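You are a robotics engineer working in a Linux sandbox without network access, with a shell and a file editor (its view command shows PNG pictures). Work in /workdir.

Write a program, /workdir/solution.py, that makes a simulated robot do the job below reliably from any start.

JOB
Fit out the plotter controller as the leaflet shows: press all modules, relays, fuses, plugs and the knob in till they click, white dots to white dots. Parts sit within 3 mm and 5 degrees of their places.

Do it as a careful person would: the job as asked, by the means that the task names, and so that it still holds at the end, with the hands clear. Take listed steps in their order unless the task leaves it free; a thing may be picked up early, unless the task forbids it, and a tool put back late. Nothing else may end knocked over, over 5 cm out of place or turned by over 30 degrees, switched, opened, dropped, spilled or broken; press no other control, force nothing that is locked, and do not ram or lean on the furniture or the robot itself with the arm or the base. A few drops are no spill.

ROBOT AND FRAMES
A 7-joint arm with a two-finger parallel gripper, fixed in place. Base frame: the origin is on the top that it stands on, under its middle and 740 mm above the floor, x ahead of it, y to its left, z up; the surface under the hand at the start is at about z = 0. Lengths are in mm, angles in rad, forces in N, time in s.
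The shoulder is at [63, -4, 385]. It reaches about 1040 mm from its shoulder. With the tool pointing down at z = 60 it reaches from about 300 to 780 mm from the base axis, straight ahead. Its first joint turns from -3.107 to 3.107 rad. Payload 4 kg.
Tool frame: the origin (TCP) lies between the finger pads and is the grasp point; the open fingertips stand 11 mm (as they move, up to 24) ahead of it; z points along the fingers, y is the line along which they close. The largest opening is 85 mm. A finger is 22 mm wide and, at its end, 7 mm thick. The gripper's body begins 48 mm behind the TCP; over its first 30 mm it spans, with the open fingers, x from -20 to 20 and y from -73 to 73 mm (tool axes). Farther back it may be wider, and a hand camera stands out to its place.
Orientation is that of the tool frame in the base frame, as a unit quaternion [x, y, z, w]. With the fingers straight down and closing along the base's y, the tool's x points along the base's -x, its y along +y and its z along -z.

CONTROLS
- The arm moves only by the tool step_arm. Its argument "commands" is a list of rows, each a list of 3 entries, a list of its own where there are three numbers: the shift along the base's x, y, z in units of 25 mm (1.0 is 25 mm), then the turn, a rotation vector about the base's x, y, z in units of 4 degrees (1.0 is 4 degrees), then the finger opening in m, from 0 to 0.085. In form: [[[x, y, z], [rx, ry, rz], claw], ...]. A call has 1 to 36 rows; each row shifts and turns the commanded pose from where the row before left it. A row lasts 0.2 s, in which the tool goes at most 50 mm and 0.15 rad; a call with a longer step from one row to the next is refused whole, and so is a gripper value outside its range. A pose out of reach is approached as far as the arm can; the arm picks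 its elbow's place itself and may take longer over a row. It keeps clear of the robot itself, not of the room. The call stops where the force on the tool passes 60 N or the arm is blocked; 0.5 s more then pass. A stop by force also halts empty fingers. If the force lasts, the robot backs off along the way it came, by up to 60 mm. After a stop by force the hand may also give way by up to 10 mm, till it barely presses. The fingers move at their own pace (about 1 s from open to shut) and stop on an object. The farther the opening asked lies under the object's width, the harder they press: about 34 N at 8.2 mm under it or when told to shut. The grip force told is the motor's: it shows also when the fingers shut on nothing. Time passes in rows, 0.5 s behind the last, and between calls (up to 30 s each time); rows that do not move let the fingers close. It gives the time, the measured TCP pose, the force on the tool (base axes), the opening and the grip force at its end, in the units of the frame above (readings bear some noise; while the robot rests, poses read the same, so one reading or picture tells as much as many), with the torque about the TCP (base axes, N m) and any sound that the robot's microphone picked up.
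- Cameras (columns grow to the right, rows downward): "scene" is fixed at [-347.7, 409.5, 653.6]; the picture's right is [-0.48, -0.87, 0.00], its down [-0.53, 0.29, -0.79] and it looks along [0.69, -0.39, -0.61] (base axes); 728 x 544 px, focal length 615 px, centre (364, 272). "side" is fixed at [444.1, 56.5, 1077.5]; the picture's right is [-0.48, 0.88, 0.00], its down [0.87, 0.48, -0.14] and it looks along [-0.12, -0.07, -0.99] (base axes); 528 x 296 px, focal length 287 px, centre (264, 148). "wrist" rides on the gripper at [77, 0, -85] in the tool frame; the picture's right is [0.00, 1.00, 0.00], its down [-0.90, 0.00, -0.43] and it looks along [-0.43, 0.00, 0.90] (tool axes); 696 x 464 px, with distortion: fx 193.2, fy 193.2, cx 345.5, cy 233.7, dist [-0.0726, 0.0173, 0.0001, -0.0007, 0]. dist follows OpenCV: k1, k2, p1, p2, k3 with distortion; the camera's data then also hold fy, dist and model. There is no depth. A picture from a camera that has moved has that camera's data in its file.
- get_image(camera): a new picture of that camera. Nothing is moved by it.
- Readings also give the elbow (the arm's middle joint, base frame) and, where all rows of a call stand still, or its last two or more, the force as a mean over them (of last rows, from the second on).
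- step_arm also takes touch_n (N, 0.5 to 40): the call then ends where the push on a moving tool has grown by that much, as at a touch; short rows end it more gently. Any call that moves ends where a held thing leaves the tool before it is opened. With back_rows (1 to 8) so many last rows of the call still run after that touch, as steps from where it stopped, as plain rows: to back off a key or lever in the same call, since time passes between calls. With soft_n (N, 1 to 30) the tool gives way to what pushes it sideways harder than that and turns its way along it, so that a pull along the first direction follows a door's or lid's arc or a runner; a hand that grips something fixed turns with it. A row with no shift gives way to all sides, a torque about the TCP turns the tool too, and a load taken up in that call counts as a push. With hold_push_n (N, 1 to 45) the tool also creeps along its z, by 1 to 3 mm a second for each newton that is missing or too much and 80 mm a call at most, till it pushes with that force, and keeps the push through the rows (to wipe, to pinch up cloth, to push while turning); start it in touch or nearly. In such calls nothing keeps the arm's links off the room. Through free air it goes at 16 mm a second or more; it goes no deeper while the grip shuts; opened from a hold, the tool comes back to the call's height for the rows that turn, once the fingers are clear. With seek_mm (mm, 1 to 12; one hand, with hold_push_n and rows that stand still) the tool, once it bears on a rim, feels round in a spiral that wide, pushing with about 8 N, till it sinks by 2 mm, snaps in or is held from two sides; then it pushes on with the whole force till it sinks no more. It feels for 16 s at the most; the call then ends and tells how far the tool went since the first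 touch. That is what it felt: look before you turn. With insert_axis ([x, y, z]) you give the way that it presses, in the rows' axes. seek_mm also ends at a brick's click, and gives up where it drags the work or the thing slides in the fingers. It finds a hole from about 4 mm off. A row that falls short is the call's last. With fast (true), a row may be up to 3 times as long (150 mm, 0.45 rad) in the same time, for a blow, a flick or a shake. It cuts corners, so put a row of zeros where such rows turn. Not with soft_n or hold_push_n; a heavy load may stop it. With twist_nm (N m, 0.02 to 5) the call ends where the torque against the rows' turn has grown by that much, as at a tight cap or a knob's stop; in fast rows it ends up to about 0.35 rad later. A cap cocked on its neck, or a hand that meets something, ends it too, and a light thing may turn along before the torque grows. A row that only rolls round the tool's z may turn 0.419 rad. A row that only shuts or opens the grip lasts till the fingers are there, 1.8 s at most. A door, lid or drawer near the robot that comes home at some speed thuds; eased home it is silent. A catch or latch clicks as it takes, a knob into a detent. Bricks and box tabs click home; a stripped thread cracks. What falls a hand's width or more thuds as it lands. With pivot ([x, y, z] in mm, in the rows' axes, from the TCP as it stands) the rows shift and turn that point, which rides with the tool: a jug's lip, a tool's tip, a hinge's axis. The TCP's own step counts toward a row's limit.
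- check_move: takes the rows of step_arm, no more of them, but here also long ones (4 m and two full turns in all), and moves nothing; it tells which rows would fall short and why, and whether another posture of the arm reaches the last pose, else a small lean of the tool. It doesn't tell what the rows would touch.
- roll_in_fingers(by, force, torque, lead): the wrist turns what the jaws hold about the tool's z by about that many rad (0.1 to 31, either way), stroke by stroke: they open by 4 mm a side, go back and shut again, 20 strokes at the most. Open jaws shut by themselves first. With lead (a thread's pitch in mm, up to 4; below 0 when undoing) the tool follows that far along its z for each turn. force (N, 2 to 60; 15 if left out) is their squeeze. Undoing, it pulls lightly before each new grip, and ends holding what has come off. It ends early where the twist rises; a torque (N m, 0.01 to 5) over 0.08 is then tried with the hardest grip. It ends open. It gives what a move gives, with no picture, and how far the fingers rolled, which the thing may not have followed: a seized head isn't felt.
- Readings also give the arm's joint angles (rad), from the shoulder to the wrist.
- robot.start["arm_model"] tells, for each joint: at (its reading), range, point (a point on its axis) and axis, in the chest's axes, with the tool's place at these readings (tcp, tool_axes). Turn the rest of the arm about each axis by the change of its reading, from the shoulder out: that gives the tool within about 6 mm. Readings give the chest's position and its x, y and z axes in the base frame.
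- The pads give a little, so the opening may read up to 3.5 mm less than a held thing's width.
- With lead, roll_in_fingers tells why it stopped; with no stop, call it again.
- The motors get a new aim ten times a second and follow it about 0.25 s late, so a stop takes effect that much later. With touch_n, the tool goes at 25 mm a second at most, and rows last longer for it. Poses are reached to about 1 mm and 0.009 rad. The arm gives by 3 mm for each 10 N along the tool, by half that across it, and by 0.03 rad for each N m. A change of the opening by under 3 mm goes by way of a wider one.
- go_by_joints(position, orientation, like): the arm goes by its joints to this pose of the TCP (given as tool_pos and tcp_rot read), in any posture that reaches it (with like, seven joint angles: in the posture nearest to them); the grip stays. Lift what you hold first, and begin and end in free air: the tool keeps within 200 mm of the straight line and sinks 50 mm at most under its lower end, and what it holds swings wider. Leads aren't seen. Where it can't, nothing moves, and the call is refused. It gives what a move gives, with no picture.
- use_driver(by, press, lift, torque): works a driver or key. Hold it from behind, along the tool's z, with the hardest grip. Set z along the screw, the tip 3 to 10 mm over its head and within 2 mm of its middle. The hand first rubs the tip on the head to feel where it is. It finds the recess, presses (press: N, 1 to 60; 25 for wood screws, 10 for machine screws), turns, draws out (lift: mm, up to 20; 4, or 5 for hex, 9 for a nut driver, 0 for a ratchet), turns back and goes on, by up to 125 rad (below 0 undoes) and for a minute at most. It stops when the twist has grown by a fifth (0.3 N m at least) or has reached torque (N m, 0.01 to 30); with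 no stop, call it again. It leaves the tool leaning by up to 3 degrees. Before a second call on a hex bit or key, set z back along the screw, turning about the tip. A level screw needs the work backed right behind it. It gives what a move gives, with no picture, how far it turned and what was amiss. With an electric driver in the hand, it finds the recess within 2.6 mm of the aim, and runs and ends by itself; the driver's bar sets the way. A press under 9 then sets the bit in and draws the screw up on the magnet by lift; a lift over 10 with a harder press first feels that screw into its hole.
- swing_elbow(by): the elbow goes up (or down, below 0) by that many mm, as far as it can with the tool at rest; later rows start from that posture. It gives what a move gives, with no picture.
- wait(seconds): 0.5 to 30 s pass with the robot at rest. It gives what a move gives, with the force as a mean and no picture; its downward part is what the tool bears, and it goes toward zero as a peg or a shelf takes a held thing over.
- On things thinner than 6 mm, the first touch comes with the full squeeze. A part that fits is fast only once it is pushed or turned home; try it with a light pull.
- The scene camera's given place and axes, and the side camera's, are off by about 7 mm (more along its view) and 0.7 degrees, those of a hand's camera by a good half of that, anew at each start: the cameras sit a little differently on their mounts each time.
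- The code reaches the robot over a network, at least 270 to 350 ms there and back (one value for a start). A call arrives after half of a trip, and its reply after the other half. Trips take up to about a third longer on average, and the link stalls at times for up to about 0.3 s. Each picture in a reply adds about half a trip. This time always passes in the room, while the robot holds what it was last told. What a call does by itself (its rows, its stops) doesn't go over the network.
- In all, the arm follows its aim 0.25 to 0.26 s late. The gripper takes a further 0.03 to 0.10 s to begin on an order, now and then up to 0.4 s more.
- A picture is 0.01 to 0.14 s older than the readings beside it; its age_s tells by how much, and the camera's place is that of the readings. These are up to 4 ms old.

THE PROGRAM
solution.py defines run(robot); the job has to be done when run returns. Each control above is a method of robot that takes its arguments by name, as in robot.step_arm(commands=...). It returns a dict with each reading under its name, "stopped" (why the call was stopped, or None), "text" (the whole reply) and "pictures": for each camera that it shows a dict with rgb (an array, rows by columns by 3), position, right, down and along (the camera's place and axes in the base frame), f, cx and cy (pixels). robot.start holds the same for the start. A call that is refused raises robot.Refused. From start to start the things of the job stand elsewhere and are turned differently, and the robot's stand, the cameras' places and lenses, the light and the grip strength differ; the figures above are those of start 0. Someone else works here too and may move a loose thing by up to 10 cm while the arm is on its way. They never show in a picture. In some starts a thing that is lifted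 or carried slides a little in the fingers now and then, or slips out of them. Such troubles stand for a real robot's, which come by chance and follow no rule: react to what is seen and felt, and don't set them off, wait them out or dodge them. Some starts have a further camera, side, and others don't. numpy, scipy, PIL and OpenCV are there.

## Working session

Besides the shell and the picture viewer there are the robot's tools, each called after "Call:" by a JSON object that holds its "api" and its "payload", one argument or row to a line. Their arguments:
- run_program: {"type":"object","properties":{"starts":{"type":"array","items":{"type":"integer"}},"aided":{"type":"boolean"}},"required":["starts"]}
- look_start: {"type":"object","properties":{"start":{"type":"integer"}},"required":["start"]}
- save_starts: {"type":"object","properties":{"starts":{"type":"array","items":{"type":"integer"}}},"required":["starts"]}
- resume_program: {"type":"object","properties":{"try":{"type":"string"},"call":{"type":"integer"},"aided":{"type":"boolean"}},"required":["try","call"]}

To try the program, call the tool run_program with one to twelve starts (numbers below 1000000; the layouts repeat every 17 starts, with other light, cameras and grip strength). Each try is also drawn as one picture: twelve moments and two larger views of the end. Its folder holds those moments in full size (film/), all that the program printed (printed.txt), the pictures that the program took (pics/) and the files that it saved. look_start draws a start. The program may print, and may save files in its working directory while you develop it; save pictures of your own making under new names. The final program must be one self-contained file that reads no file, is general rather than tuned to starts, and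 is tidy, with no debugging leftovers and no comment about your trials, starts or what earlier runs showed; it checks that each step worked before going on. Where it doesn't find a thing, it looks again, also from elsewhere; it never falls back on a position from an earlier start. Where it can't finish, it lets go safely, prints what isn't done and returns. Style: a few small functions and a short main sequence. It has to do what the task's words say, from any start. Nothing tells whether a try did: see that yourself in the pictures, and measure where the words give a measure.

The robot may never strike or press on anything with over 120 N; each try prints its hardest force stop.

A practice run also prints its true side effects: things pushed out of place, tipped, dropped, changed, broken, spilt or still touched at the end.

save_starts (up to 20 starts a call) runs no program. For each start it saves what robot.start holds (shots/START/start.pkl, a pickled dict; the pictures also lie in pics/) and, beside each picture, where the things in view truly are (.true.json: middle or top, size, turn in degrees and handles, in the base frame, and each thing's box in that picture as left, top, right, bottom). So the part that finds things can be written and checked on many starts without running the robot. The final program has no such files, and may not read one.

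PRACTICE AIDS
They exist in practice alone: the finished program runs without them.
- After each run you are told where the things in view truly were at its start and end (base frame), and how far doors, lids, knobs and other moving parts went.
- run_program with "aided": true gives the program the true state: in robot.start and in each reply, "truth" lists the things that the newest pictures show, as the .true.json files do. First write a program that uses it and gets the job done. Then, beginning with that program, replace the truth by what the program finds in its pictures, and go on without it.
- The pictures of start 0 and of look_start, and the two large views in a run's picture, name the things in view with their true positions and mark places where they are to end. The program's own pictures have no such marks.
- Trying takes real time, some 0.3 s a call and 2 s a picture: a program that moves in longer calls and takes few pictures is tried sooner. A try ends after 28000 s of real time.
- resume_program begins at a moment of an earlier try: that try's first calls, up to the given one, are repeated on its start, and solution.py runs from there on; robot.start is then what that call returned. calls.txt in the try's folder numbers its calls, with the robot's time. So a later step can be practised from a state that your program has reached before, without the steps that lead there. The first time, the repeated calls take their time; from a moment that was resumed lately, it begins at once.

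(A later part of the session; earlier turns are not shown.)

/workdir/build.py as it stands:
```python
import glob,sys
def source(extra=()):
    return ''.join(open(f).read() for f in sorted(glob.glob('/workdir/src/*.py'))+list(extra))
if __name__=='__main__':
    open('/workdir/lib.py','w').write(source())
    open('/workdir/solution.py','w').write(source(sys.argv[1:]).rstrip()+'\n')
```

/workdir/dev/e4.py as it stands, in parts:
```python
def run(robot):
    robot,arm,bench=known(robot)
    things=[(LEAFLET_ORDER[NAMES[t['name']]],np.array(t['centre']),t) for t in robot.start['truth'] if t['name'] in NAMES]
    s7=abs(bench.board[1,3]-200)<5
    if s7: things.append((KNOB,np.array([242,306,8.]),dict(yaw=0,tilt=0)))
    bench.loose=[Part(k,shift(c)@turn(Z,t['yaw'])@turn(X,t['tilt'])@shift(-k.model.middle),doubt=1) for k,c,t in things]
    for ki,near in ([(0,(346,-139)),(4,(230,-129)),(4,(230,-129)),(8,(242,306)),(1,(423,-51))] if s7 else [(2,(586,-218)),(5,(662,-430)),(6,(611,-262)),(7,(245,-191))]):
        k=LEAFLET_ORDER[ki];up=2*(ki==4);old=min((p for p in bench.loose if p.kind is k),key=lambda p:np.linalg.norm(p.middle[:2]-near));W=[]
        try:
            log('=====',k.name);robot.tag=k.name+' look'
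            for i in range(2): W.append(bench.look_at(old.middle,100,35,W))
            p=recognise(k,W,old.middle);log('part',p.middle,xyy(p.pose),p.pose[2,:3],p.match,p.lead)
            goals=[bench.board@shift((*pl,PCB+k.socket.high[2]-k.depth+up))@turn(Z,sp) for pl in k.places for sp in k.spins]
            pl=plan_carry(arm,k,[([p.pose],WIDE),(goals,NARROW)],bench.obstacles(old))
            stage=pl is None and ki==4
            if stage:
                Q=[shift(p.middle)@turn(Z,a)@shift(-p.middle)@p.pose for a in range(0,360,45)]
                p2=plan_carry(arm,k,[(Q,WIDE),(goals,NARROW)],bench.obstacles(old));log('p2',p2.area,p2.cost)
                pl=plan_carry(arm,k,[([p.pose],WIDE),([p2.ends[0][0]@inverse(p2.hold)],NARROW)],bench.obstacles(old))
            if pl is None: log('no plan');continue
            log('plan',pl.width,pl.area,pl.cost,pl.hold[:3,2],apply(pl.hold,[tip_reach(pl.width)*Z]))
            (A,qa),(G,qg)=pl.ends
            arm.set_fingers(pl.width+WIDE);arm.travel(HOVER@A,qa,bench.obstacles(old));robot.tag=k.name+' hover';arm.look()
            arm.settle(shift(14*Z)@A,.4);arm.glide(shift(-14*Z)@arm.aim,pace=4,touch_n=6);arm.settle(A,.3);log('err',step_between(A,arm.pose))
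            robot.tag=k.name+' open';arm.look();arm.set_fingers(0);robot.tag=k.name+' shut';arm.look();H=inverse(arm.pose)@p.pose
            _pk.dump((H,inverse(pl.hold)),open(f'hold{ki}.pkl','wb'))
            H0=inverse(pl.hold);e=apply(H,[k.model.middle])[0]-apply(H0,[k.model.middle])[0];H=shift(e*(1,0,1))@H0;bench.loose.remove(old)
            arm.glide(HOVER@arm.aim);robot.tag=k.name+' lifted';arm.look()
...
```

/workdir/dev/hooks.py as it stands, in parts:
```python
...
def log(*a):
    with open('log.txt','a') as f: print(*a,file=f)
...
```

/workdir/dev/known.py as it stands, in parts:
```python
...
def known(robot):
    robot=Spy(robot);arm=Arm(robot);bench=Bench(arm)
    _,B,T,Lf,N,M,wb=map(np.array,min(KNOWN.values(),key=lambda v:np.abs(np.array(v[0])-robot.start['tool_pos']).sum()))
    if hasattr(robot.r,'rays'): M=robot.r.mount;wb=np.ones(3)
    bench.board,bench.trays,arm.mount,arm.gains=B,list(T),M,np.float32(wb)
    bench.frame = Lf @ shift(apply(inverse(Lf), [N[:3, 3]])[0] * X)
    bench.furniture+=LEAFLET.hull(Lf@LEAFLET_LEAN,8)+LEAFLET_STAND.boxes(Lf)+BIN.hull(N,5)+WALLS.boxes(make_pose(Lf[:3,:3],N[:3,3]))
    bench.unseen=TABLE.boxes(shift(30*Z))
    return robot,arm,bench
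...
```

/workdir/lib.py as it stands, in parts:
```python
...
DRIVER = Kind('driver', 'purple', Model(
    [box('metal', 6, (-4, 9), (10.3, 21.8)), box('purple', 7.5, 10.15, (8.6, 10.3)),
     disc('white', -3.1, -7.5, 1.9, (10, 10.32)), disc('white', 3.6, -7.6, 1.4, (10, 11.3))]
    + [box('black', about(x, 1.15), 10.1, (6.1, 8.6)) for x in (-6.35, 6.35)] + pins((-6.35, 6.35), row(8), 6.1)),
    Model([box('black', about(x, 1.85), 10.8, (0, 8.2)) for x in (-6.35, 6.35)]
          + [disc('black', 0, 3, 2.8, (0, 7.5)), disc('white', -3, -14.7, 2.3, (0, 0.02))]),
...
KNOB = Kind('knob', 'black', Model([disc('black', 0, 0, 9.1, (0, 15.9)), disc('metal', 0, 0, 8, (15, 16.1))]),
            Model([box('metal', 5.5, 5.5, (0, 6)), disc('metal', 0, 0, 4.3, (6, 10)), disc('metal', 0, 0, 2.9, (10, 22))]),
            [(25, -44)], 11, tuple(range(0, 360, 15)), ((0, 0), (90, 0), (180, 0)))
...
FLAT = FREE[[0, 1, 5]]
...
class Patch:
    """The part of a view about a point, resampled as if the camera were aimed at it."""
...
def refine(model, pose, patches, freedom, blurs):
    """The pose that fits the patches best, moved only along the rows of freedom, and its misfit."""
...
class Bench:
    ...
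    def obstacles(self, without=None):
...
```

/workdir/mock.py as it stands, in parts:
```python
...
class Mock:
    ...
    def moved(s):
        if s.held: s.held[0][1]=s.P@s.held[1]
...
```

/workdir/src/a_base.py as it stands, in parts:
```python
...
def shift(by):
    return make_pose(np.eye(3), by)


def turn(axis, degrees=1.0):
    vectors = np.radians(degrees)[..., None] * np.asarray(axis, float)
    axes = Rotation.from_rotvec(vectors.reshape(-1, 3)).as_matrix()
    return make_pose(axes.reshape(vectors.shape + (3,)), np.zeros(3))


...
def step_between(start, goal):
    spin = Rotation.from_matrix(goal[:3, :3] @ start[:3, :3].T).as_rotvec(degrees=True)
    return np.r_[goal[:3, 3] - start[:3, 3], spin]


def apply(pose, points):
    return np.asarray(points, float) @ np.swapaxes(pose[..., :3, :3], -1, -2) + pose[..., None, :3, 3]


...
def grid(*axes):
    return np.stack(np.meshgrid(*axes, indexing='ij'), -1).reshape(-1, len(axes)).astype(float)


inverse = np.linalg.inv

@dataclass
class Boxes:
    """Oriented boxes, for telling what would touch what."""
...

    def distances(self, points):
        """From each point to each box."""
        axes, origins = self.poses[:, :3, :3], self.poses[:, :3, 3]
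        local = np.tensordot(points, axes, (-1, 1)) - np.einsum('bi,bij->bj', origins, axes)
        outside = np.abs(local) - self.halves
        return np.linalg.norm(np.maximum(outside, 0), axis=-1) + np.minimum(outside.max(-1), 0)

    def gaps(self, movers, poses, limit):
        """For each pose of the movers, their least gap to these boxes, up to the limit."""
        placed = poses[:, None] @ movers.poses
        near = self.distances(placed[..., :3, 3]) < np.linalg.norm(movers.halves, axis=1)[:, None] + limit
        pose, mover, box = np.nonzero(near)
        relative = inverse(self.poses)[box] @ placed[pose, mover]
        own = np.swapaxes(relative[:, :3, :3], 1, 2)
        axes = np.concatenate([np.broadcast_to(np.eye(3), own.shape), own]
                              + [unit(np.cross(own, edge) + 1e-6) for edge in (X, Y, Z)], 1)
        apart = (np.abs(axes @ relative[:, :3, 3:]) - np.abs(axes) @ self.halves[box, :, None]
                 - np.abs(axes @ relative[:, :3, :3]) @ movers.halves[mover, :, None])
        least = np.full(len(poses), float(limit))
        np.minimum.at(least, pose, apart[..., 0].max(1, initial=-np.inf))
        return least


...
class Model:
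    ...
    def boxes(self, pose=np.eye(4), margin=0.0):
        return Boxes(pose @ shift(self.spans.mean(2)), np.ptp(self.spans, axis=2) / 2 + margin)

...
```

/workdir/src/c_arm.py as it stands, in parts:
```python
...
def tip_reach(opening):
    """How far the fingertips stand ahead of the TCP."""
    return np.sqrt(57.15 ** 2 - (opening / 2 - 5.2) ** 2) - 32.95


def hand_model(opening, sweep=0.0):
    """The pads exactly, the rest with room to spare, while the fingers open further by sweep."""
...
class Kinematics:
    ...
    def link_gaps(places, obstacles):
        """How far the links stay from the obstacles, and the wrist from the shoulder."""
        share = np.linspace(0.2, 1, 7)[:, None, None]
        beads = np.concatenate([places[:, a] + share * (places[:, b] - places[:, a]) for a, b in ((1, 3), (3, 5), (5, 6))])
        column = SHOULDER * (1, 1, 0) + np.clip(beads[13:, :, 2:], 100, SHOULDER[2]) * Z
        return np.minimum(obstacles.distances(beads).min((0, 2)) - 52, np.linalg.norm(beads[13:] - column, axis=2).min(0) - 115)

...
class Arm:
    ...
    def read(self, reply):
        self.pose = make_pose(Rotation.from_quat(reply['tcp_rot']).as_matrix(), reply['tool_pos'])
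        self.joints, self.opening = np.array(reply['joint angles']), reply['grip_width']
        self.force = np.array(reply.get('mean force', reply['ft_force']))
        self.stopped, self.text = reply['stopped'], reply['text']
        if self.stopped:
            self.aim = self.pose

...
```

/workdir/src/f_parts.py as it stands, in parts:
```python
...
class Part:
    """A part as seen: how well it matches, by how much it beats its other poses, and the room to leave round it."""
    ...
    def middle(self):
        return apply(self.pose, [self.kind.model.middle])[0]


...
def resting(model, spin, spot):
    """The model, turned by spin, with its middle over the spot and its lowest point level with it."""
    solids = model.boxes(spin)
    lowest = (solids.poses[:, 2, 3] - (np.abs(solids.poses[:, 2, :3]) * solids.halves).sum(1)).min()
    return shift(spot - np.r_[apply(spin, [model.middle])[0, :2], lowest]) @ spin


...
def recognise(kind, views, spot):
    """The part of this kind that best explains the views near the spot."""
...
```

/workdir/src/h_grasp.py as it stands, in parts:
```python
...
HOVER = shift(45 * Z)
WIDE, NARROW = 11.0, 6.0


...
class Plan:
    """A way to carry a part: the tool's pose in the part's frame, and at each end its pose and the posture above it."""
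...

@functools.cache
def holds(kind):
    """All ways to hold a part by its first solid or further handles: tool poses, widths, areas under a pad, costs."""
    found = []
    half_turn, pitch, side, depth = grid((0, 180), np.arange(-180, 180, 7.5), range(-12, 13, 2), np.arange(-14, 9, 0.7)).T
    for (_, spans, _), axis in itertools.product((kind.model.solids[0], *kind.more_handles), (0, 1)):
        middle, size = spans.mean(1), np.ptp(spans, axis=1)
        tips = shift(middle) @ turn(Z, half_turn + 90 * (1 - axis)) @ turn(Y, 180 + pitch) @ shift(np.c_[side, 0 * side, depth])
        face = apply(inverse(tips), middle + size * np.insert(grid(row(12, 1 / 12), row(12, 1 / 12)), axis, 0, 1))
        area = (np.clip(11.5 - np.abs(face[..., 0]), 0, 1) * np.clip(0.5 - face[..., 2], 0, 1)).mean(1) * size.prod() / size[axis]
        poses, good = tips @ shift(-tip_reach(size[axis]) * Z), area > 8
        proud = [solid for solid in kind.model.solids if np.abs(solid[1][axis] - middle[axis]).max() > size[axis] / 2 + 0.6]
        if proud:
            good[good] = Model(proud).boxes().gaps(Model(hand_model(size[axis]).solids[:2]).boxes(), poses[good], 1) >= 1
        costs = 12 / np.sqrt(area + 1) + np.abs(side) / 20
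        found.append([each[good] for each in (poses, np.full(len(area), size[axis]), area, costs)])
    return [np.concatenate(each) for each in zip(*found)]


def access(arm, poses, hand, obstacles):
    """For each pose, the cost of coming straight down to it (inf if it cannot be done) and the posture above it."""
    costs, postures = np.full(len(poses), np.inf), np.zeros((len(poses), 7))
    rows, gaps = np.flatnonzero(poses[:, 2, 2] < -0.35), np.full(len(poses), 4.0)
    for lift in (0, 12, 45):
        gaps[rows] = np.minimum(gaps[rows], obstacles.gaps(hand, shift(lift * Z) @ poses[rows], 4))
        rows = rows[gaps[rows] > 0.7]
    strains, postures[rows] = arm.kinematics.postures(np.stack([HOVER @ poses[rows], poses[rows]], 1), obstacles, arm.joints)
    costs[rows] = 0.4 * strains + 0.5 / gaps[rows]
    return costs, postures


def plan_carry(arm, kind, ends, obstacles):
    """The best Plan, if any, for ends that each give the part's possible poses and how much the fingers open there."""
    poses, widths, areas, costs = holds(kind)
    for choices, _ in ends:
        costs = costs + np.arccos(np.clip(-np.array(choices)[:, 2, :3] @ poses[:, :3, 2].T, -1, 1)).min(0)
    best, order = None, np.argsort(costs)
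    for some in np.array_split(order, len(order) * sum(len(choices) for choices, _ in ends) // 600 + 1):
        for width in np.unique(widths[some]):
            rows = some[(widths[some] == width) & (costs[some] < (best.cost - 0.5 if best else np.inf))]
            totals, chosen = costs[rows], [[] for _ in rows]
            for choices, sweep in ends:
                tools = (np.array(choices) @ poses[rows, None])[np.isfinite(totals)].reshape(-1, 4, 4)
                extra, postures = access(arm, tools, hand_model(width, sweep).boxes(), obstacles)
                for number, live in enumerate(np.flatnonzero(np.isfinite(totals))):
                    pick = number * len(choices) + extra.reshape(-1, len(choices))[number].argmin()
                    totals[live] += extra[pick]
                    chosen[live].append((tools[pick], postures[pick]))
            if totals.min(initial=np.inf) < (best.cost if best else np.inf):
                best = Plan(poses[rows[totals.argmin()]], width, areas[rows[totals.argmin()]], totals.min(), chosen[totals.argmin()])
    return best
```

```bash
cd /workdir && python3 - <<'E'
p='src/a_base.py';s=open(p).read()
s=s.replace('''    def distances(self, points):''','''    def above(self, level):
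        """The boxes that reach above the level."""
        tall = heights(self.poses, self.halves)[1] > level
        return Boxes(self.poses[tall], self.halves[tall])

    def distances(self, points):''')
s=s.replace('''@dataclass
class Boxes:''','''def heights(poses, halves):
    """The lowest and highest levels of boxes."""
    reach = (np.abs(poses[..., 2, :3]) * halves).sum(-1)
    return poses[..., 2, 3] - reach, poses[..., 2, 3] + reach


@dataclass
class Boxes:''')
s=s.replace('''        pose, mover, box = np.nonzero(near)
''','''        near &= heights(placed, movers.halves)[0][..., None] < heights(self.poses, self.halves)[1] + limit
        pose, mover, box = np.nonzero(near)
''')
open(p,'w').write(s)
p='src/f_parts.py';s=open(p).read()
s=s.replace('''    lowest = (solids.poses[:, 2, 3] - (np.abs(solids.poses[:, 2, :3]) * solids.halves).sum(1)).min()
''','''    lowest = heights(solids.poses, solids.halves)[0].min()
''')
open(p,'w').write(s)
p='src/c_arm.py';s=open(p).read()
s=s.replace("np.minimum(obstacles.distances(beads)","np.minimum(obstacles.above(50).distances(beads)")
open(p,'w').write(s)
p='src/h_grasp.py';s=open(p).read()
s=s[:s.index('def access')]+'''def access(arm, poses, hand, obstacles):
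    """For each pose, the cost of coming straight down to it (inf if it cannot be done) and the posture above it."""
    costs, postures = np.full(len(poses), np.inf), np.zeros((len(poses), 7))
    rows, gaps = np.flatnonzero(lean_of(poses) < STEEPEST), np.full(len(poses), 4.0)
    for lift in (0, 12, 45):
        gaps[rows] = np.minimum(gaps[rows], obstacles.gaps(hand, shift(lift * Z) @ poses[rows], 4))
        rows = rows[gaps[rows] > 0.8]
    strains, postures[rows] = arm.kinematics.postures(np.stack([HOVER @ poses[rows], poses[rows]], 1), obstacles, arm.joints)
    costs[rows] = 0.4 * strains + 0.5 / gaps[rows] + lean_of(poses[rows]) / 50
    return costs, postures


def plan_carry(arm, kind, starts, goals, obstacles):
    """The best Plan, if there is one, to carry a part from where it is to one of the goals."""
    poses, widths, areas, costs = holds(kind)
    leans = [np.min([lean_of(choice @ poses) for choice in choices], 0) for choices in (starts, goals)]
    bounds = np.where(np.max(leans, 0) < STEEPEST, costs + sum(leans) / 50 + 0.6, np.inf)
    best = None
    for some, width in itertools.product(np.array_split(np.argsort(bounds), len(bounds) // 100), np.unique(widths)):
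        rows = some[(widths[some] == width) & (bounds[some] < (best.cost if best else np.inf))]
        plans = [Plan(poses[row], width, areas[row], costs[row], []) for row in rows]
        for choices, sweep in ((starts, WIDE), (goals, NARROW)):
            if plans:
                tools = np.array([choice @ plan.hold for plan in plans for choice in choices])
                extra, postures = access(arm, tools, hand_model(width, sweep).boxes(), obstacles)
                for plan, options in zip(plans, np.arange(len(tools)).reshape(len(plans), -1)):
                    option = options[extra[options].argmin()]
                    plan.cost += extra[option]
                    plan.ends.append((tools[option], postures[option]))
                plans = [plan for plan in plans if plan.cost < (best.cost if best else np.inf)]
        best = min(plans, key=lambda plan: plan.cost, default=best)
    return best
'''
s=s.replace("WIDE, NARROW = 11.0, 6.0","WIDE, NARROW = 11.0, 6.0\nSTEEPEST = 76").replace("area > 8","area > 20")
s=s.replace('''@functools.cache''','''def lean_of(poses):
    """By how much the tool leans from pointing straight down."""
    return np.degrees(np.arccos(np.clip(-poses[..., 2, 2], -1, 1)))


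@functools.cache''')
open(p,'w').write(s)
p='dev/e4.py';s=open(p).read()
s=s.replace("[([p.pose],WIDE),(goals,NARROW)]","[p.pose],goals").replace("up=2*(ki==4)","up=0").replace("[(Q,WIDE),(goals,NARROW)]","Q,goals").replace("[([p.pose],WIDE),([p2.ends[0][0]@inverse(p2.hold)],NARROW)]","[p.pose],[p2.ends[0][0]@inverse(p2.hold)]")
s=s.replace("Q=[shift(p.middle)@turn(Z,a)@shift(-p.middle)@p.pose for a in range(0,360,45)]","Q=[f.pose@shift((0,2.5*(f.kind is DRIVER),f.kind.model.high[2]+2.4))@turn(Z,a)@turn(X,90*np.sign(p.pose[2,1]))@shift(-12*Z) for f in bench.fitted[:1] for a in range(0,360,30)]")
s=s.replace("(4,(230,-129)),(8,(242,306)),(1,(423,-51))","(4,(230,-129)),(8,(242,306)),(0,(346,-139))").replace("[(0,(346,-139)),","[(2,(333,534)),").replace("[(2,(586,-218)),","[(1,(508,-293)),")
s=s.replace("if pl is None: log('no plan')","if pl is None: log('no plan')").replace("stage=pl is None and ki==4","stage=ki==4 and p.middle[2]<25").replace("p=recognise(k,W,old.middle);","p=recognise(k,W,old.middle) if old.middle[2]<30 else Part(k,refine(k.model,old.pose,[Patch(v,old.middle,20,.5) for v in W],FLAT,(1.5,1,1,.7,.7,.5,.5))[0]);log('moved',step_between(old.pose,p.pose));")
open(p,'w').write(s)
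E
cat > mock2.py <<'E'
import mock
from mock import *
class Mock(mock.Mock):
    def fingers(s,w):
        if s.held:
            if w>s.w+.5: s.held=None;s.w=w
            return
        if w<s.w:
            for part in s.parts:
                k,p=part;H=inverse(s.P)@p;pts=np.concatenate([apply(H,sp[:,0]+np.ptp(sp,axis=1)*grid(*[np.linspace(0,1,9)]*3)) for sp in k.model.spans])
                if k is KNOB: pts=apply(H,[(9.1*np.cos(a),9.1*np.sin(a),z) for a in np.arange(0,6.3,.1) for z in range(17)])
                pts=pts[(abs(pts[:,0])<11)&(pts[:,2]<tip_reach(20))&(pts[:,2]>-14)&(abs(pts[:,1])<s.w/2+1)]
                if len(pts) and np.ptp(pts[:,1])>w:
                    s.w=np.ptp(pts[:,1])-1;s.held=part,shift(-Y*(pts[:,1].max()+pts[:,1].min())/2)@H;s.moved();return
        s.w=w
    def contact(s,touch_n=None,**o):
        if s.held and touch_n and 'fuse' in s.held[0][0].name and s.held[0][1][2,3]<46.4: return 'touch'
E
export OMP_NUM_THREADS=1 OPENBLAS_NUM_THREADS=1; python3 build.py dev/hooks.py dev/known.py dev/e4.py; (python3 mock.py 7 & python3 mock.py 1; wait); grep -hv -e '#' -e PROF -e board -e err tmp/mock7/log.txt tmp/mock1/log.txt
```

```text
1 robot time 384 cpu 33 
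7 robot time 401 cpu 38 
===== driver
moved [-0.02  0.01 -0.1  -0.   -0.    0.07]
part [332.98 534.01  19.9 ] [332.98 534.01   6.07] [ 0. -0.  1.] 0.9181594444878373 739.21216
plan 12.0 129.41093749999976 1.3426565974671432 [-0. -0. -1.] [[-0.    2.5  11.85]]
===== red fuse
moved [ 0.    0.03 -0.6  -0.    0.   -0.17]
part [ 229.99 -128.99   11.4 ] [ 221.06 -126.23   72.83] [-0.  1.  0.] 0.9560486112191914 324.70758
p2 46.44010287132704 4.165406151826903
plan 18.8 26.154920611254013 4.072065540592502 [-0.   -0.97 -0.26] [[0.   1.55 6.85]]
placed [ 0.07 -0.   -0.38 -0.08 -0.06  0.01]
===== red fuse
moved [0.04 0.14 0.   0.   0.   0.15]
part [390.53 278.57  46.38] [399.86 277.97 -93.68] [0. 1. 0.] 1.0 1.0
plan 18.8 46.44010287132704 4.167161417937038 [-0.   -0.26 -0.97] [[-0.   -0.91  9.27]]
===== knob
moved [-0.01  0.01  0.05 -0.    0.   -3.43]
part [241.99 306.01   8.05] [241.99 306.01  -3.43] [-0. -0.  1.] 0.9401995229902799 1394.9967
plan 18.2 218.54218749999953 1.137816293610581 [-0. -0. -1.] [[-0.   -0.    3.75]]
===== motor plug
moved [ 0.02 -0.01  0.01 -0.   -0.    0.1 ]
part [ 346.02 -139.01   20.01] [ 346.03 -139.    -24.9 ] [0. 0. 1.] 0.9494677748970792 604.5077
plan 12.0 211.5 1.1433423115127026 [-0.  0. -1.] [[-0.    0.   11.45]]
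===== power plug
moved [ 0.    0.02  0.01  0.   -0.    0.19]
part [ 508.   -292.98   20.01] [ 507.99 -292.99  105.19] [ 0. -0.  1.] 0.9491173683413487 658.4186239840038
plan 12.0 158.625 1.318523676276699 [ 0.  0. -1.] [[ 0.    0.   11.45]]
===== processor
moved [-0.01  0.01  0.15  0.    0.   -0.04]
part [ 661.99 -429.99   18.15] [ 661.78 -430.11 -150.04] [-0. -0.  1.] 0.9270240349901018 2416.9758
plan 17.8 102.4419156872331 2.324881729005917 [-0.13  0.   -0.99] [[-0.09  0.    9.76]]
===== display
moved [-0.01  0.   -0.04  0.    0.   -0.01]
part [ 610.99 -262.     16.96] [ 610.99 -262.     11.99] [-0.  0.  1.] 0.9682837444867393 2125.8892
plan 27.4 139.46006249999974 1.6260672644844978 [-0.  0. -1.] [[-0.    0.    8.85]]
===== relay
moved [ 0.   -0.01 -0.09  0.    0.    0.1 ]
part [ 245.   -191.01   10.91] [ 245.   -191.01   32.1 ] [-0.  0.  1.] 0.9513756723529099 842.5800597068144
plan 14.9 208.98843749999963 1.4524451685341386 [ 0.  0. -1.] [[ 0.    0.   10.65]]
```

Call:
{"api": "run_program", "payload": {
  "starts": [7,1],
  "aided": true
}}

```text
start 7: the program crashed; ended at 0 s after 0 calls; force stops 0; side effects: none; picture: runs/012_start7/film.png
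truly, at the start (base frame, mm): controller main board middle [370.0, 200.0, 21.0], turned -94.0 degrees; purple driver module middle [228.0, 575.0, 20.0], turned 148.0 degrees; purple driver module middle [333.0, 534.0, 20.0], turned 6.0 degrees; purple driver module middle [178.0, 303.0, 11.0], turned -42.0 degrees; purple driver module middle [155.0, 215.0, 11.0], turned 102.0 degrees; green motor plug middle [572.0, -85.0, 11.0], turned -148.0 degrees; green motor plug middle [524.0, -203.0, 11.0], turned -71.0 degrees; green motor plug middle [346.0, -139.0, 20.0], turned -25.0 degrees; green motor plug middle [261.0, -57.0, 20.0], turned 145.0 degrees; orange power plug middle [423.0, -51.0, 20.0], turned -150.0 degrees; red blade fuse middle [230.0, -129.0, 12.0], turned 73.0 degrees; yellow blade fuse middle [357.0, -230.0, 3.0], turned 26.0 degrees; blue relay middle [270.0, -251.0, 11.0], turned -150.0 degrees; blue relay middle [345.0, -91.0, 20.0], turned 157.0 degrees; red processor module middle [169.0, 359.0, 14.0], turned -167.0 degrees; grey display module middle [418.0, 509.0, 17.0], turned -27.0 degrees
truly, at the end (base frame, mm): controller main board middle [370.0, 200.0, 21.0], turned -94.0 degrees; purple driver module middle [228.0, 575.0, 20.0], turned 148.0 degrees; purple driver module middle [333.0, 534.0, 20.0], turned 6.0 degrees; purple driver module middle [178.0, 303.0, 11.0], turned -42.0 degrees; purple driver module middle [155.0, 215.0, 11.0], turned 102.0 degrees; green motor plug middle [572.0, -85.0, 11.0], turned -148.0 degrees; green motor plug middle [524.0, -203.0, 11.0], turned -71.0 degrees; green motor plug middle [346.0, -139.0, 20.0], turned -25.0 degrees; green motor plug middle [261.0, -57.0, 20.0], turned 145.0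 degrees; orange power plug middle [423.0, -51.0, 20.0], turned -150.0 degrees; red blade fuse middle [230.0, -129.0, 12.0], turned 73.0 degrees; yellow blade fuse middle [357.0, -230.0, 3.0], turned 26.0 degrees; blue relay middle [270.0, -251.0, 11.0], turned -150.0 degrees; blue relay middle [345.0, -91.0, 20.0], turned 157.0 degrees; red processor module middle [169.0, 359.0, 14.0], turned -167.0 degrees; grey display module middle [418.0, 509.0, 17.0], turned -27.0 degrees
Traceback (most recent call last):
  File "solution.py", line 1047, in run
    for i in range(2): W.append(bench.look_at(old.middle,100,35,W))
                                ~~~~~~~~~~~~~^^^^^^^^^^^^^^^^^^^^^
  File "solution.py", line 885, in look_at
    poses = make_pose(axes, eyes - axes @ arm.mount[:3, 3])
                                          ~~~~~~~~~^^^^^^^
TypeError: 'function' object is not subscriptable

start 1: the program crashed; ended at 0 s after 0 calls; force stops 0; side effects: none; picture: runs/012_start1/film.png
truly, at the start (base frame, mm): controller main board middle [350.0, -335.0, 21.0], turned 180.0 degrees; purple driver module middle [586.0, -218.0, 20.0], turned 180.0 degrees; purple driver module middle [247.0, -458.0, 11.0], turned -79.0 degrees; purple driver module middle [617.0, -388.0, 20.0], turned -140.0 degrees; purple driver module middle [573.0, -161.0, 11.0], turned 31.0 degrees; green motor plug middle [-106.0, -328.0, 11.0], turned 117.0 degrees; green motor plug middle [80.0, -406.0, 20.0], turned -37.0 degrees; green motor plug middle [202.0, -351.0, 6.0], turned 73.0 degrees; green motor plug middle [77.0, -586.0, 11.0], turned 119.0 degrees; orange power plug middle [508.0, -293.0, 20.0], turned 105.0 degrees; red blade fuse middle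 [350.0, -169.0, 3.0], turned -44.0 degrees; yellow blade fuse middle [293.0, -231.0, 3.0], turned 34.0 degrees; blue relay middle [-5.0, -270.0, 20.0], turned 113.0 degrees; blue relay middle [245.0, -191.0, 11.0], turned 32.0 degrees; red processor module middle [662.0, -430.0, 18.0], turned -150.0 degrees; grey display module middle [611.0, -262.0, 17.0], turned 12.0 degrees
truly, at the end (base frame, mm): controller main board middle [350.0, -335.0, 21.0], turned 180.0 degrees; purple driver module middle [586.0, -218.0, 20.0], turned 180.0 degrees; purple driver module middle [247.0, -458.0, 11.0], turned -79.0 degrees; purple driver module middle [617.0, -388.0, 20.0], turned -140.0 degrees; purple driver module middle [573.0, -161.0, 11.0], turned 31.0 degrees; green motor plug middle [-106.0, -328.0, 11.0], turned 117.0 degrees; green motor plug middle [80.0, -406.0, 20.0], turned -37.0 degrees; green motor plug middle [202.0, -351.0, 6.0], turned 73.0 degrees; green motor plug middle [77.0, -586.0, 11.0], turned 119.0 degrees; orange power plug middle [508.0, -293.0, 20.0], turned 105.0 degrees; red blade fuse middle [350.0, -169.0, 3.0], turned -44.0 degrees; yellow blade fuse middle [293.0, -231.0, 3.0], turned 34.0 degrees; blue relay middle [-5.0, -270.0, 20.0], turned 113.0 degrees; blue relay middle [245.0, -191.0, 11.0], turned 32.0 degrees; red processor module middle [662.0, -430.0, 18.0], turned -150.0 degrees; grey display module middle [611.0, -262.0, 17.0], turned 12.0 degrees
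Traceback (most recent call last):
  File "solution.py", line 1047, in run
    for i in range(2): W.append(bench.look_at(old.middle,100,35,W))
                                ~~~~~~~~~~~~~^^^^^^^^^^^^^^^^^^^^^
  File "solution.py", line 885, in look_at
    poses = make_pose(axes, eyes - axes @ arm.mount[:3, 3])
                                          ~~~~~~~~~^^^^^^^
TypeError: 'function' object is not subscriptable
```

```bash
cd /workdir && sed -i "s/hasattr(robot.r,'rays')/type(robot.r).__name__=='Mock'/" dev/known.py && python3 build.py dev/hooks.py dev/known.py dev/e4.py
```

```text
(no output)
```

Call:
{"api": "run_program", "payload": {
  "starts": [7,1],
  "aided": true
}}

```text
start 7: the program ran to its end; ended at 544 s after 313 calls; force stops 0; side effects: none; picture: runs/013_start7/film.png
truly, at the start (base frame, mm): controller main board middle [370.0, 200.0, 21.0], turned -94.0 degrees; purple driver module middle [228.0, 575.0, 20.0], turned 148.0 degrees; purple driver module middle [333.0, 534.0, 20.0], turned 6.0 degrees; purple driver module middle [178.0, 303.0, 11.0], turned -42.0 degrees; purple driver module middle [155.0, 215.0, 11.0], turned 102.0 degrees; green motor plug middle [572.0, -85.0, 11.0], turned -148.0 degrees; green motor plug middle [524.0, -203.0, 11.0], turned -71.0 degrees; green motor plug middle [346.0, -139.0, 20.0], turned -25.0 degrees; green motor plug middle [261.0, -57.0, 20.0], turned 145.0 degrees; orange power plug middle [423.0, -51.0, 20.0], turned -150.0 degrees; red blade fuse middle [230.0, -129.0, 12.0], turned 73.0 degrees; yellow blade fuse middle [357.0, -230.0, 3.0], turned 26.0 degrees; blue relay middle [270.0, -251.0, 11.0], turned -150.0 degrees; blue relay middle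 [345.0, -91.0, 20.0], turned 157.0 degrees; red processor module middle [169.0, 359.0, 14.0], turned -167.0 degrees; grey display module middle [418.0, 509.0, 17.0], turned -27.0 degrees
truly, at the end (base frame, mm): controller main board middle [370.0, 200.0, 21.0], turned -94.0 degrees; purple driver module middle [228.0, 575.0, 20.0], turned 148.0 degrees; purple driver module middle [377.0, 153.0, 33.0], turned -94.0 degrees; purple driver module middle [178.0, 303.0, 11.0], turned -42.0 degrees; purple driver module middle [155.0, 215.0, 11.0], turned 102.0 degrees; green motor plug middle [524.0, -203.0, 11.0], turned -71.0 degrees; green motor plug middle [421.0, 150.0, 34.0], turned -94.0 degrees; green motor plug middle [261.0, -57.0, 20.0], turned 145.0 degrees; orange power plug middle [423.0, -51.0, 20.0], turned -150.0 degrees; red blade fuse middle [386.0, 113.0, 32.0], turned -94.0 degrees; yellow blade fuse middle [357.0, -230.0, 3.0], turned 26.0 degrees; blue relay middle [270.0, -251.0, 11.0], turned -150.0 degrees; blue relay middle [345.0, -91.0, 20.0], turned 157.0 degrees; red processor module middle [169.0, 359.0, 14.0], turned -167.0 degrees; grey display module middle [418.0, 509.0, 17.0], turned -27.0 degrees; black menu knob middle [324.0, 178.0, 40.0], turned -83.0 degrees

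start 1: the program ran to its end; ended at 524 s after 304 calls; force stops 0; side effects: none; picture: runs/013_start1/film.png
truly, at the start (base frame, mm): controller main board middle [350.0, -335.0, 21.0], turned 180.0 degrees; purple driver module middle [586.0, -218.0, 20.0], turned 180.0 degrees; purple driver module middle [247.0, -458.0, 11.0], turned -79.0 degrees; purple driver module middle [617.0, -388.0, 20.0], turned -140.0 degrees; purple driver module middle [573.0, -161.0, 11.0], turned 31.0 degrees; green motor plug middle [-106.0, -328.0, 11.0], turned 117.0 degrees; green motor plug middle [80.0, -406.0, 20.0], turned -37.0 degrees; green motor plug middle [202.0, -351.0, 6.0], turned 73.0 degrees; green motor plug middle [77.0, -586.0, 11.0], turned 119.0 degrees; orange power plug middle [508.0, -293.0, 20.0], turned 105.0 degrees; red blade fuse middle [350.0, -169.0, 3.0], turned -44.0 degrees; yellow blade fuse middle [293.0, -231.0, 3.0], turned 34.0 degrees; blue relay middle [-5.0, -270.0, 20.0], turned 113.0 degrees; blue relay middle [245.0, -191.0, 11.0], turned 32.0 degrees; red processor module middle [662.0, -430.0, 18.0], turned -150.0 degrees; grey display module middle [611.0, -262.0, 17.0], turned 12.0 degrees
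truly, at the end (base frame, mm): controller main board middle [350.0, -335.0, 21.0], turned 180.0 degrees; purple driver module middle [586.0, -218.0, 20.0], turned 180.0 degrees; purple driver module middle [247.0, -458.0, 11.0], turned -79.0 degrees; purple driver module middle [617.0, -388.0, 20.0], turned -140.0 degrees; purple driver module middle [573.0, -161.0, 11.0], turned 31.0 degrees; green motor plug middle [-106.0, -328.0, 11.0], turned 117.0 degrees; green motor plug middle [80.0, -406.0, 20.0], turned -37.0 degrees; green motor plug middle [202.0, -351.0, 6.0], turned 73.0 degrees; green motor plug middle [77.0, -586.0, 11.0], turned 119.0 degrees; orange power plug middle [264.0, -389.0, 34.0], turned -180.0 degrees; red blade fuse middle [350.0, -169.0, 3.0], turned -44.0 degrees; yellow blade fuse middle [293.0, -231.0, 3.0], turned 34.0 degrees; blue relay middle [-5.0, -270.0, 20.0], turned 113.0 degrees; blue relay middle [262.0, -291.0, 33.0], turned 180.0 degrees; red processor module middle [427.0, -293.0, 31.0], turned 180.0 degrees; grey display module middle [368.0, -293.0, 31.0], turned 180.0 degrees
```

```bash
cd /workdir; cat > prof.py <<'E'
import re,sys
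for f in sys.argv[1:]:
    o=[]
    for l in open(f):
        if l.startswith('PROF'):
            n=[float(x) for x in re.findall(r'-?\d+\.\d*',l)[:6]];snd=l[l.rindex('['):].strip() if not l.strip().endswith('[]') else ''
            o.append(f'{n[2]:.1f}:{n[5]:.0f}'+(f'({n[0]:.1f},{n[1]:.1f};{n[3]:.0f},{n[4]:.0f})' if max(abs(n[3]),abs(n[4]))>2.5 or not o else '')+snd)
        elif '#' not in l:
            if o: print(' '.join(o));o=[]
            if not l.startswith(('moved','plan')): print(l.rstrip()[:130])
    print(' '.join(o))
E
python3 prof.py runs/013_start7/log.txt runs/013_start1/log.txt; grep -h 'g0.0' runs/013_start*/log.txt | grep 'd \[0. 0. 0.\]' | cut -c1-140 | awk 'NR%3==1' | head -12
```

```text
===== driver
part [332.86 533.75  19.9 ] [332.86 533.75   5.99] [ 0. -0.  1.] 0.8021239044436457 414.80908
err [ 0.1   0.06  0.26 -0.23 -0.26 -0.08]
board [-0.    0.27  0.    0.    0.    0.04] 13
board [ 0.23  0.38  0.    0.    0.   -0.03] 10
7.4:0(-0.4,-0.6;-1,-0) 6.8:0 6.8:0 6.4:2 6.0:2 5.2:4 4.7:7 4.3:7 3.7:9 3.4:10 2.5:13 0.3:10 0.1:12 -0.2:15 -0.3:17 -0.3:17 -0.6:21 -0.6:23(-0.3,0.1;2,-3) -0.7:27(-0.4,0.0;2,-3) -0.8:30(-0.4,0.0;3,-5) -1.1:32(-0.4,-0.2;3,-5) -1.4:34(-0.4,-0.1;3,-4) -1.9:36(-0.5,0.2;3,-5) -2.2:37(-0.5,0.2;2,-5)
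===== red fuse
part [ 229.93 -129.42   11.4 ] [ 221.02 -126.59   72.41] [-0.  1.  0.] 0.7647938495365698 175.85413
p2 24.44135570616275 5.459101966187692
err [ 0.22  0.35 -0.18 -0.16  0.25  0.22]
placed [ 0.09  0.16 -0.18 -0.03  0.06 -0.33]
===== red fuse
part [379.62 156.1   46.26] [380.02 165.44  -2.48] [0. 1. 0.] 1.0 1.0
err [ 0.63  0.69  0.5  -0.11 -0.02  0.11]
board [0.25 0.13 0.   0.   0.   0.11] 7
board [0.58 0.13 0.   0.   0.   0.14] 3
9.1:-0(0.1,0.3;-0,0) 8.1:1 7.7:2 7.3:2 6.7:2 6.3:4 6.1:5 5.3:6 4.5:8 4.1:9 2.4:8 1.3:8 0.8:10 0.8:12 0.7:15 0.6:17 0.3:22 -0.3:23 -0.5:23 -2.0:23 -3.5:23 -4.3:24 -4.5:27 -7.0:23
===== knob
part [241.77 305.64   8.05] [241.77 305.64   8.14] [-0.  0.  1.] 0.8570577561474626 1066.72
err [ 0.23  0.26 -0.12 -0.03  0.46 -0.23]
board [ 0.3  -0.13  0.    0.    0.    0.02] 21
board [0.15 0.12 0.   0.   0.   0.05] 23
13.3:-0(-0.1,-0.1;-0,-0) 12.6:-0 11.3:-0 11.3:-0 10.4:-0 9.2:-0 9.2:0 8.5:1 7.3:0 6.4:0 6.4:-0 5.1:0 4.1:-0 4.1:-0 3.1:-0 3.2:-0 2.3:0 2.1:3 1.0:3 1.0:3 1.0:6 1.0:8 1.0:11 0.9:13 0.7:17 0.6:21 0.3:23 0.1:23 -1.0:23 -2.7:23 -3.8:23 -5.2:23
===== motor plug
part [ 346.08 -139.21   20.01] [ 346.09 -139.2   -27.17] [-0.  0.  1.] 0.7909743884138265 250.39917
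err [ 0.21  0.1   0.06  0.08 -0.14 -0.01]
board [ 0.11 -0.19  0.    0.    0.    0.08] 9
board [ 0.26 -0.21  0.    0.    0.   -0.04] 6
10.5:-0(0.5,-0.7;-0,-0) 9.5:0 9.5:-0 8.4:1 7.9:2 7.7:2 7.1:4 7.0:6 6.7:7 5.6:9 5.5:10 4.7:12 3.0:10 1.5:10 1.2:12 1.2:14 1.1:18 1.1:22 1.0:24 0.9:26 0.9:29 0.8:31(0.1,0.1;2,-4) 0.8:33(0.1,0.1;2,-4) 0.7:38(0.0,0.2;3,-3)
===== power plug
part [ 508.26 -292.57   20.01] [ 508.25 -292.57  103.67] [0. 0. 1.] 0.8313184296172569 136.05475
err [ 0.25 -0.03 -0.14  0.07  0.09  0.3 ]
board [ 0.07  0.07  0.    0.    0.   -0.04] 18
board [0.11 0.12 0.   0.   0.   0.01] 14
9.8:-0(0.7,0.3;-0,-0) 9.7:0 8.8:1 8.8:1 7.8:2 7.8:2 7.5:3 7.1:4 7.0:5 6.6:7 5.5:9 5.1:11 4.7:13(-0.1,0.0;0,-3) 2.6:10 1.5:10 1.5:11 1.4:13(-0.3,0.1;-0,-3) 1.3:17(-0.3,0.1;1,-3) 1.3:17(-0.3,0.1;1,-4) 1.2:22(-0.3,0.1;1,-5) 1.1:24(-0.4,0.1;0,-5) 1.1:28(-0.3,0.2;2,-6) 1.0:30(-0.3,0.2;1,-7) 1.0:33(-0.3,0.2;2,-8) 0.9:35(-0.6,0.1;3,-9) -0.3:35(-0.5,0.2;4,-8) -0.4:35(-0.5,0.2;4,-8) -1.7:35(-0.7,0.2;3,-8) -6.8:29(-0.9,0.2;2,-7)
===== processor
part [ 661.65 -430.25   18.15] [ 661.43 -430.37 -150.73] [0. 0. 1.] 0.7947741673352192 1549.1953
err [-0.27  0.27 -0.23  0.05  0.05 -0.14]
board [ 0.03 -0.09  0.    0.    0.   -0.  ] 21
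board [0.12 0.28 0.   0.   0.   0.04] 17
8.4:-0(-0.2,-0.3;-0,0) 8.3:-0 7.4:1 7.3:1 6.9:2 6.7:2 6.0:4 5.9:5 5.6:7 5.2:8 4.9:10 4.1:12 3.6:14(-0.3,-0.1;1,-3) 3.1:17(-0.6,-0.2;3,-3) 0.5:13(-0.3,-0.3;3,-2) 0.1:15(-0.4,-0.3;4,-3) 0.1:18(-0.4,-0.3;4,-3) 0.0:19(-0.3,-0.2;3,-3) 0.1:22(-0.3,-0.2;5,-4) 0.0:26(-0.3,-0.1;6,-5) -0.7:28(-0.4,-0.1;8,-5) -0.8:29(-0.4,-0.0;7,-5) -1.0:30(-0.5,-0.1;7,-6) -1.5:32(-1.0,-0.0;8,-6) -3.7:31(-1.1,-0.1;6,-7) -3.7:32(-1.2,-0.0;5,-6) -3.7:35(-1.2,-0.0;5,-7) -3.7:38(-1.2,-0.0;5,-6)
===== display
part [ 611.11 -262.4    16.96] [ 611.11 -262.4    11.34] [-0.  0.  1.] 0.824619672227819 1318.0588
err [ 0.19  0.1   0.79  0.35 -0.08  0.13]
board [0.13 0.02 0.   0.   0.   0.01] 17
board [ 0.15 -0.14  0.    0.    0.    0.04] 13
7.9:0(-0.4,-0.8;-0,-0) 7.9:-0 7.0:1 6.5:1(-0.4,0.1;0,3) 6.5:2(-0.4,0.1;1,3) 5.8:3(-0.3,-0.1;-1,3) 5.6:4 5.4:4 5.1:6 5.1:7 3.7:9 3.2:11 2.8:13 2.3:13 0.5:12 0.4:13 0.4:15 0.4:18(-0.5,0.1;3,-0) 0.4:19 0.3:23(-0.5,0.1;4,-1) 0.3:27(-0.5,0.1;4,-2) 0.3:29(-0.5,0.2;5,-2) -0.4:32(-0.6,0.1;6,-1) -0.4:33(-0.6,0.1;6,-1) -1.1:32(-0.7,0.1;6,-1) -2.4:32(-0.8,-0.0;6,-1) -3.6:32(-0.9,-0.0;4,-2) -5.0:32(-1.4,0.1;4,-2)
===== relay
part [ 244.76 -191.32   10.91] [ 244.76 -191.32   31.49] [ 0. -0.  1.] 0.8226945616818399 422.8027464743925
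err [-0.06 -0.18  0.29 -0.   -0.   -0.05]
board [0.13 0.11 0.   0.   0.   0.11] 14
board [0.21 0.01 0.   0.   0.   0.05] 12
9.1:-0(0.0,-0.9;-0,-0) 8.2:0 8.2:-0(-0.2,-0.2;-0,3) 7.5:1 7.0:2 6.6:2 6.5:5 6.3:8 5.9:9 5.4:12(-1.1,-0.0;3,-1) 4.5:11(-0.6,-0.0;3,-1) 4.1:12(-0.5,-0.0;3,-1) 3.5:14(-0.6,-0.2;3,-1) 1.0:11 0.9:15(-0.7,-0.2;3,-3) 0.9:17(-0.7,-0.1;3,-1) 0.9:20(-0.7,-0.1;3,-3) 0.9:22(-0.7,-0.1;4,-2) 0.9:24(-0.7,-0.1;4,-2) 0.8:27(-0.6,-0.1;4,-2) 0.8:29(-0.6,-0.0;3,-3) 0.7:32(-0.7,-0.1;5,-3) 0.5:34(-0.7,0.0;5,-4) -3.3:30(-0.6,0.5;5,-3) -3.3:32(-0.7,0.5;6,-2) -4.5:35(-0.5,0.8;6,-3) -5.9:34(-0.5,0.9;7,-4)
    #23 step t40/23 d [0. 0. 0.] g0.0  -> [508.5, -292.7, 44.5] F [0.18, 0.08, 0.07] w 12.5 29.1
    #250 step t430/301 d [0. 0. 0.] g0.0  -> [244.8, -191.5, 35.2] F [0.2, -0.11, 0.31] w 15.4 28.6
    #119 step t217/149 d [0. 0. 0.] g0.0  -> [379.2, 134.8, 62.1] F [0.07, 0.1, 0.05] w 18.7 29.5
```

```bash
cd /workdir && grep -h '#' runs/013_start*/log.txt | grep -v shot | sed -E 's/.* w [0-9.]+ [0-9.]+//' | sort | uniq -c; grep -i -m5 -e click -e sound runs/013_start7/calls.txt | cut -c1-300; grep -n -B1 -A1 -i -e click runs/013_start7/log.txt | cut -c1-200 | head -20; grep -n 'shot' runs/013_start7/log.txt | sed -n 12,42p | cut -c1-60 | paste - - -
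```

```text
    505 
      8  heard: snap
      1  stopped in row 11: the force on the tool changed by as much as was asked; the commanded pose now lies on the row's line, as far along as the tool got
102:    #71 shot 11 driver fitted	106:    #74 shot 12 red fuse look	108:    #76 shot 13 red fuse look
115:    #79 shot 14 red fuse hover	122:    #85 shot 15 red fuse open	124:    #87 shot 16 red fuse shut
126:    #89 shot 17 red fuse lifted	128:    #91 shot 18 red fuse over	139:    #100 shot 19 red fuse look
141:    #102 shot 20 red fuse look	150:    #108 shot 21 red fuse hover	161:    #118 shot 22 red fuse open
163:    #120 shot 23 red fuse shut	165:    #122 shot 24 red fuse lifted	170:    #127 shot 25 red fuse over
179:    #135 shot 26 red fuse above	229:    #160 shot 27 red fuse pressed	232:    #163 shot 28 red fuse released
237:    #168 shot 29 red fuse fitted	240:    #171 shot 30 red fuse fitted	244:    #174 shot 31 knob look
246:    #176 shot 32 knob look	253:    #180 shot 33 knob hover	269:    #195 shot 34 knob open
271:    #197 shot 35 knob shut	273:    #199 shot 36 knob lifted	275:    #201 shot 37 knob over
281:    #206 shot 38 knob above	347:    #239 shot 39 knob pressed	350:    #242 shot 40 knob released
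355:    #247 shot 41 knob fitted		
```

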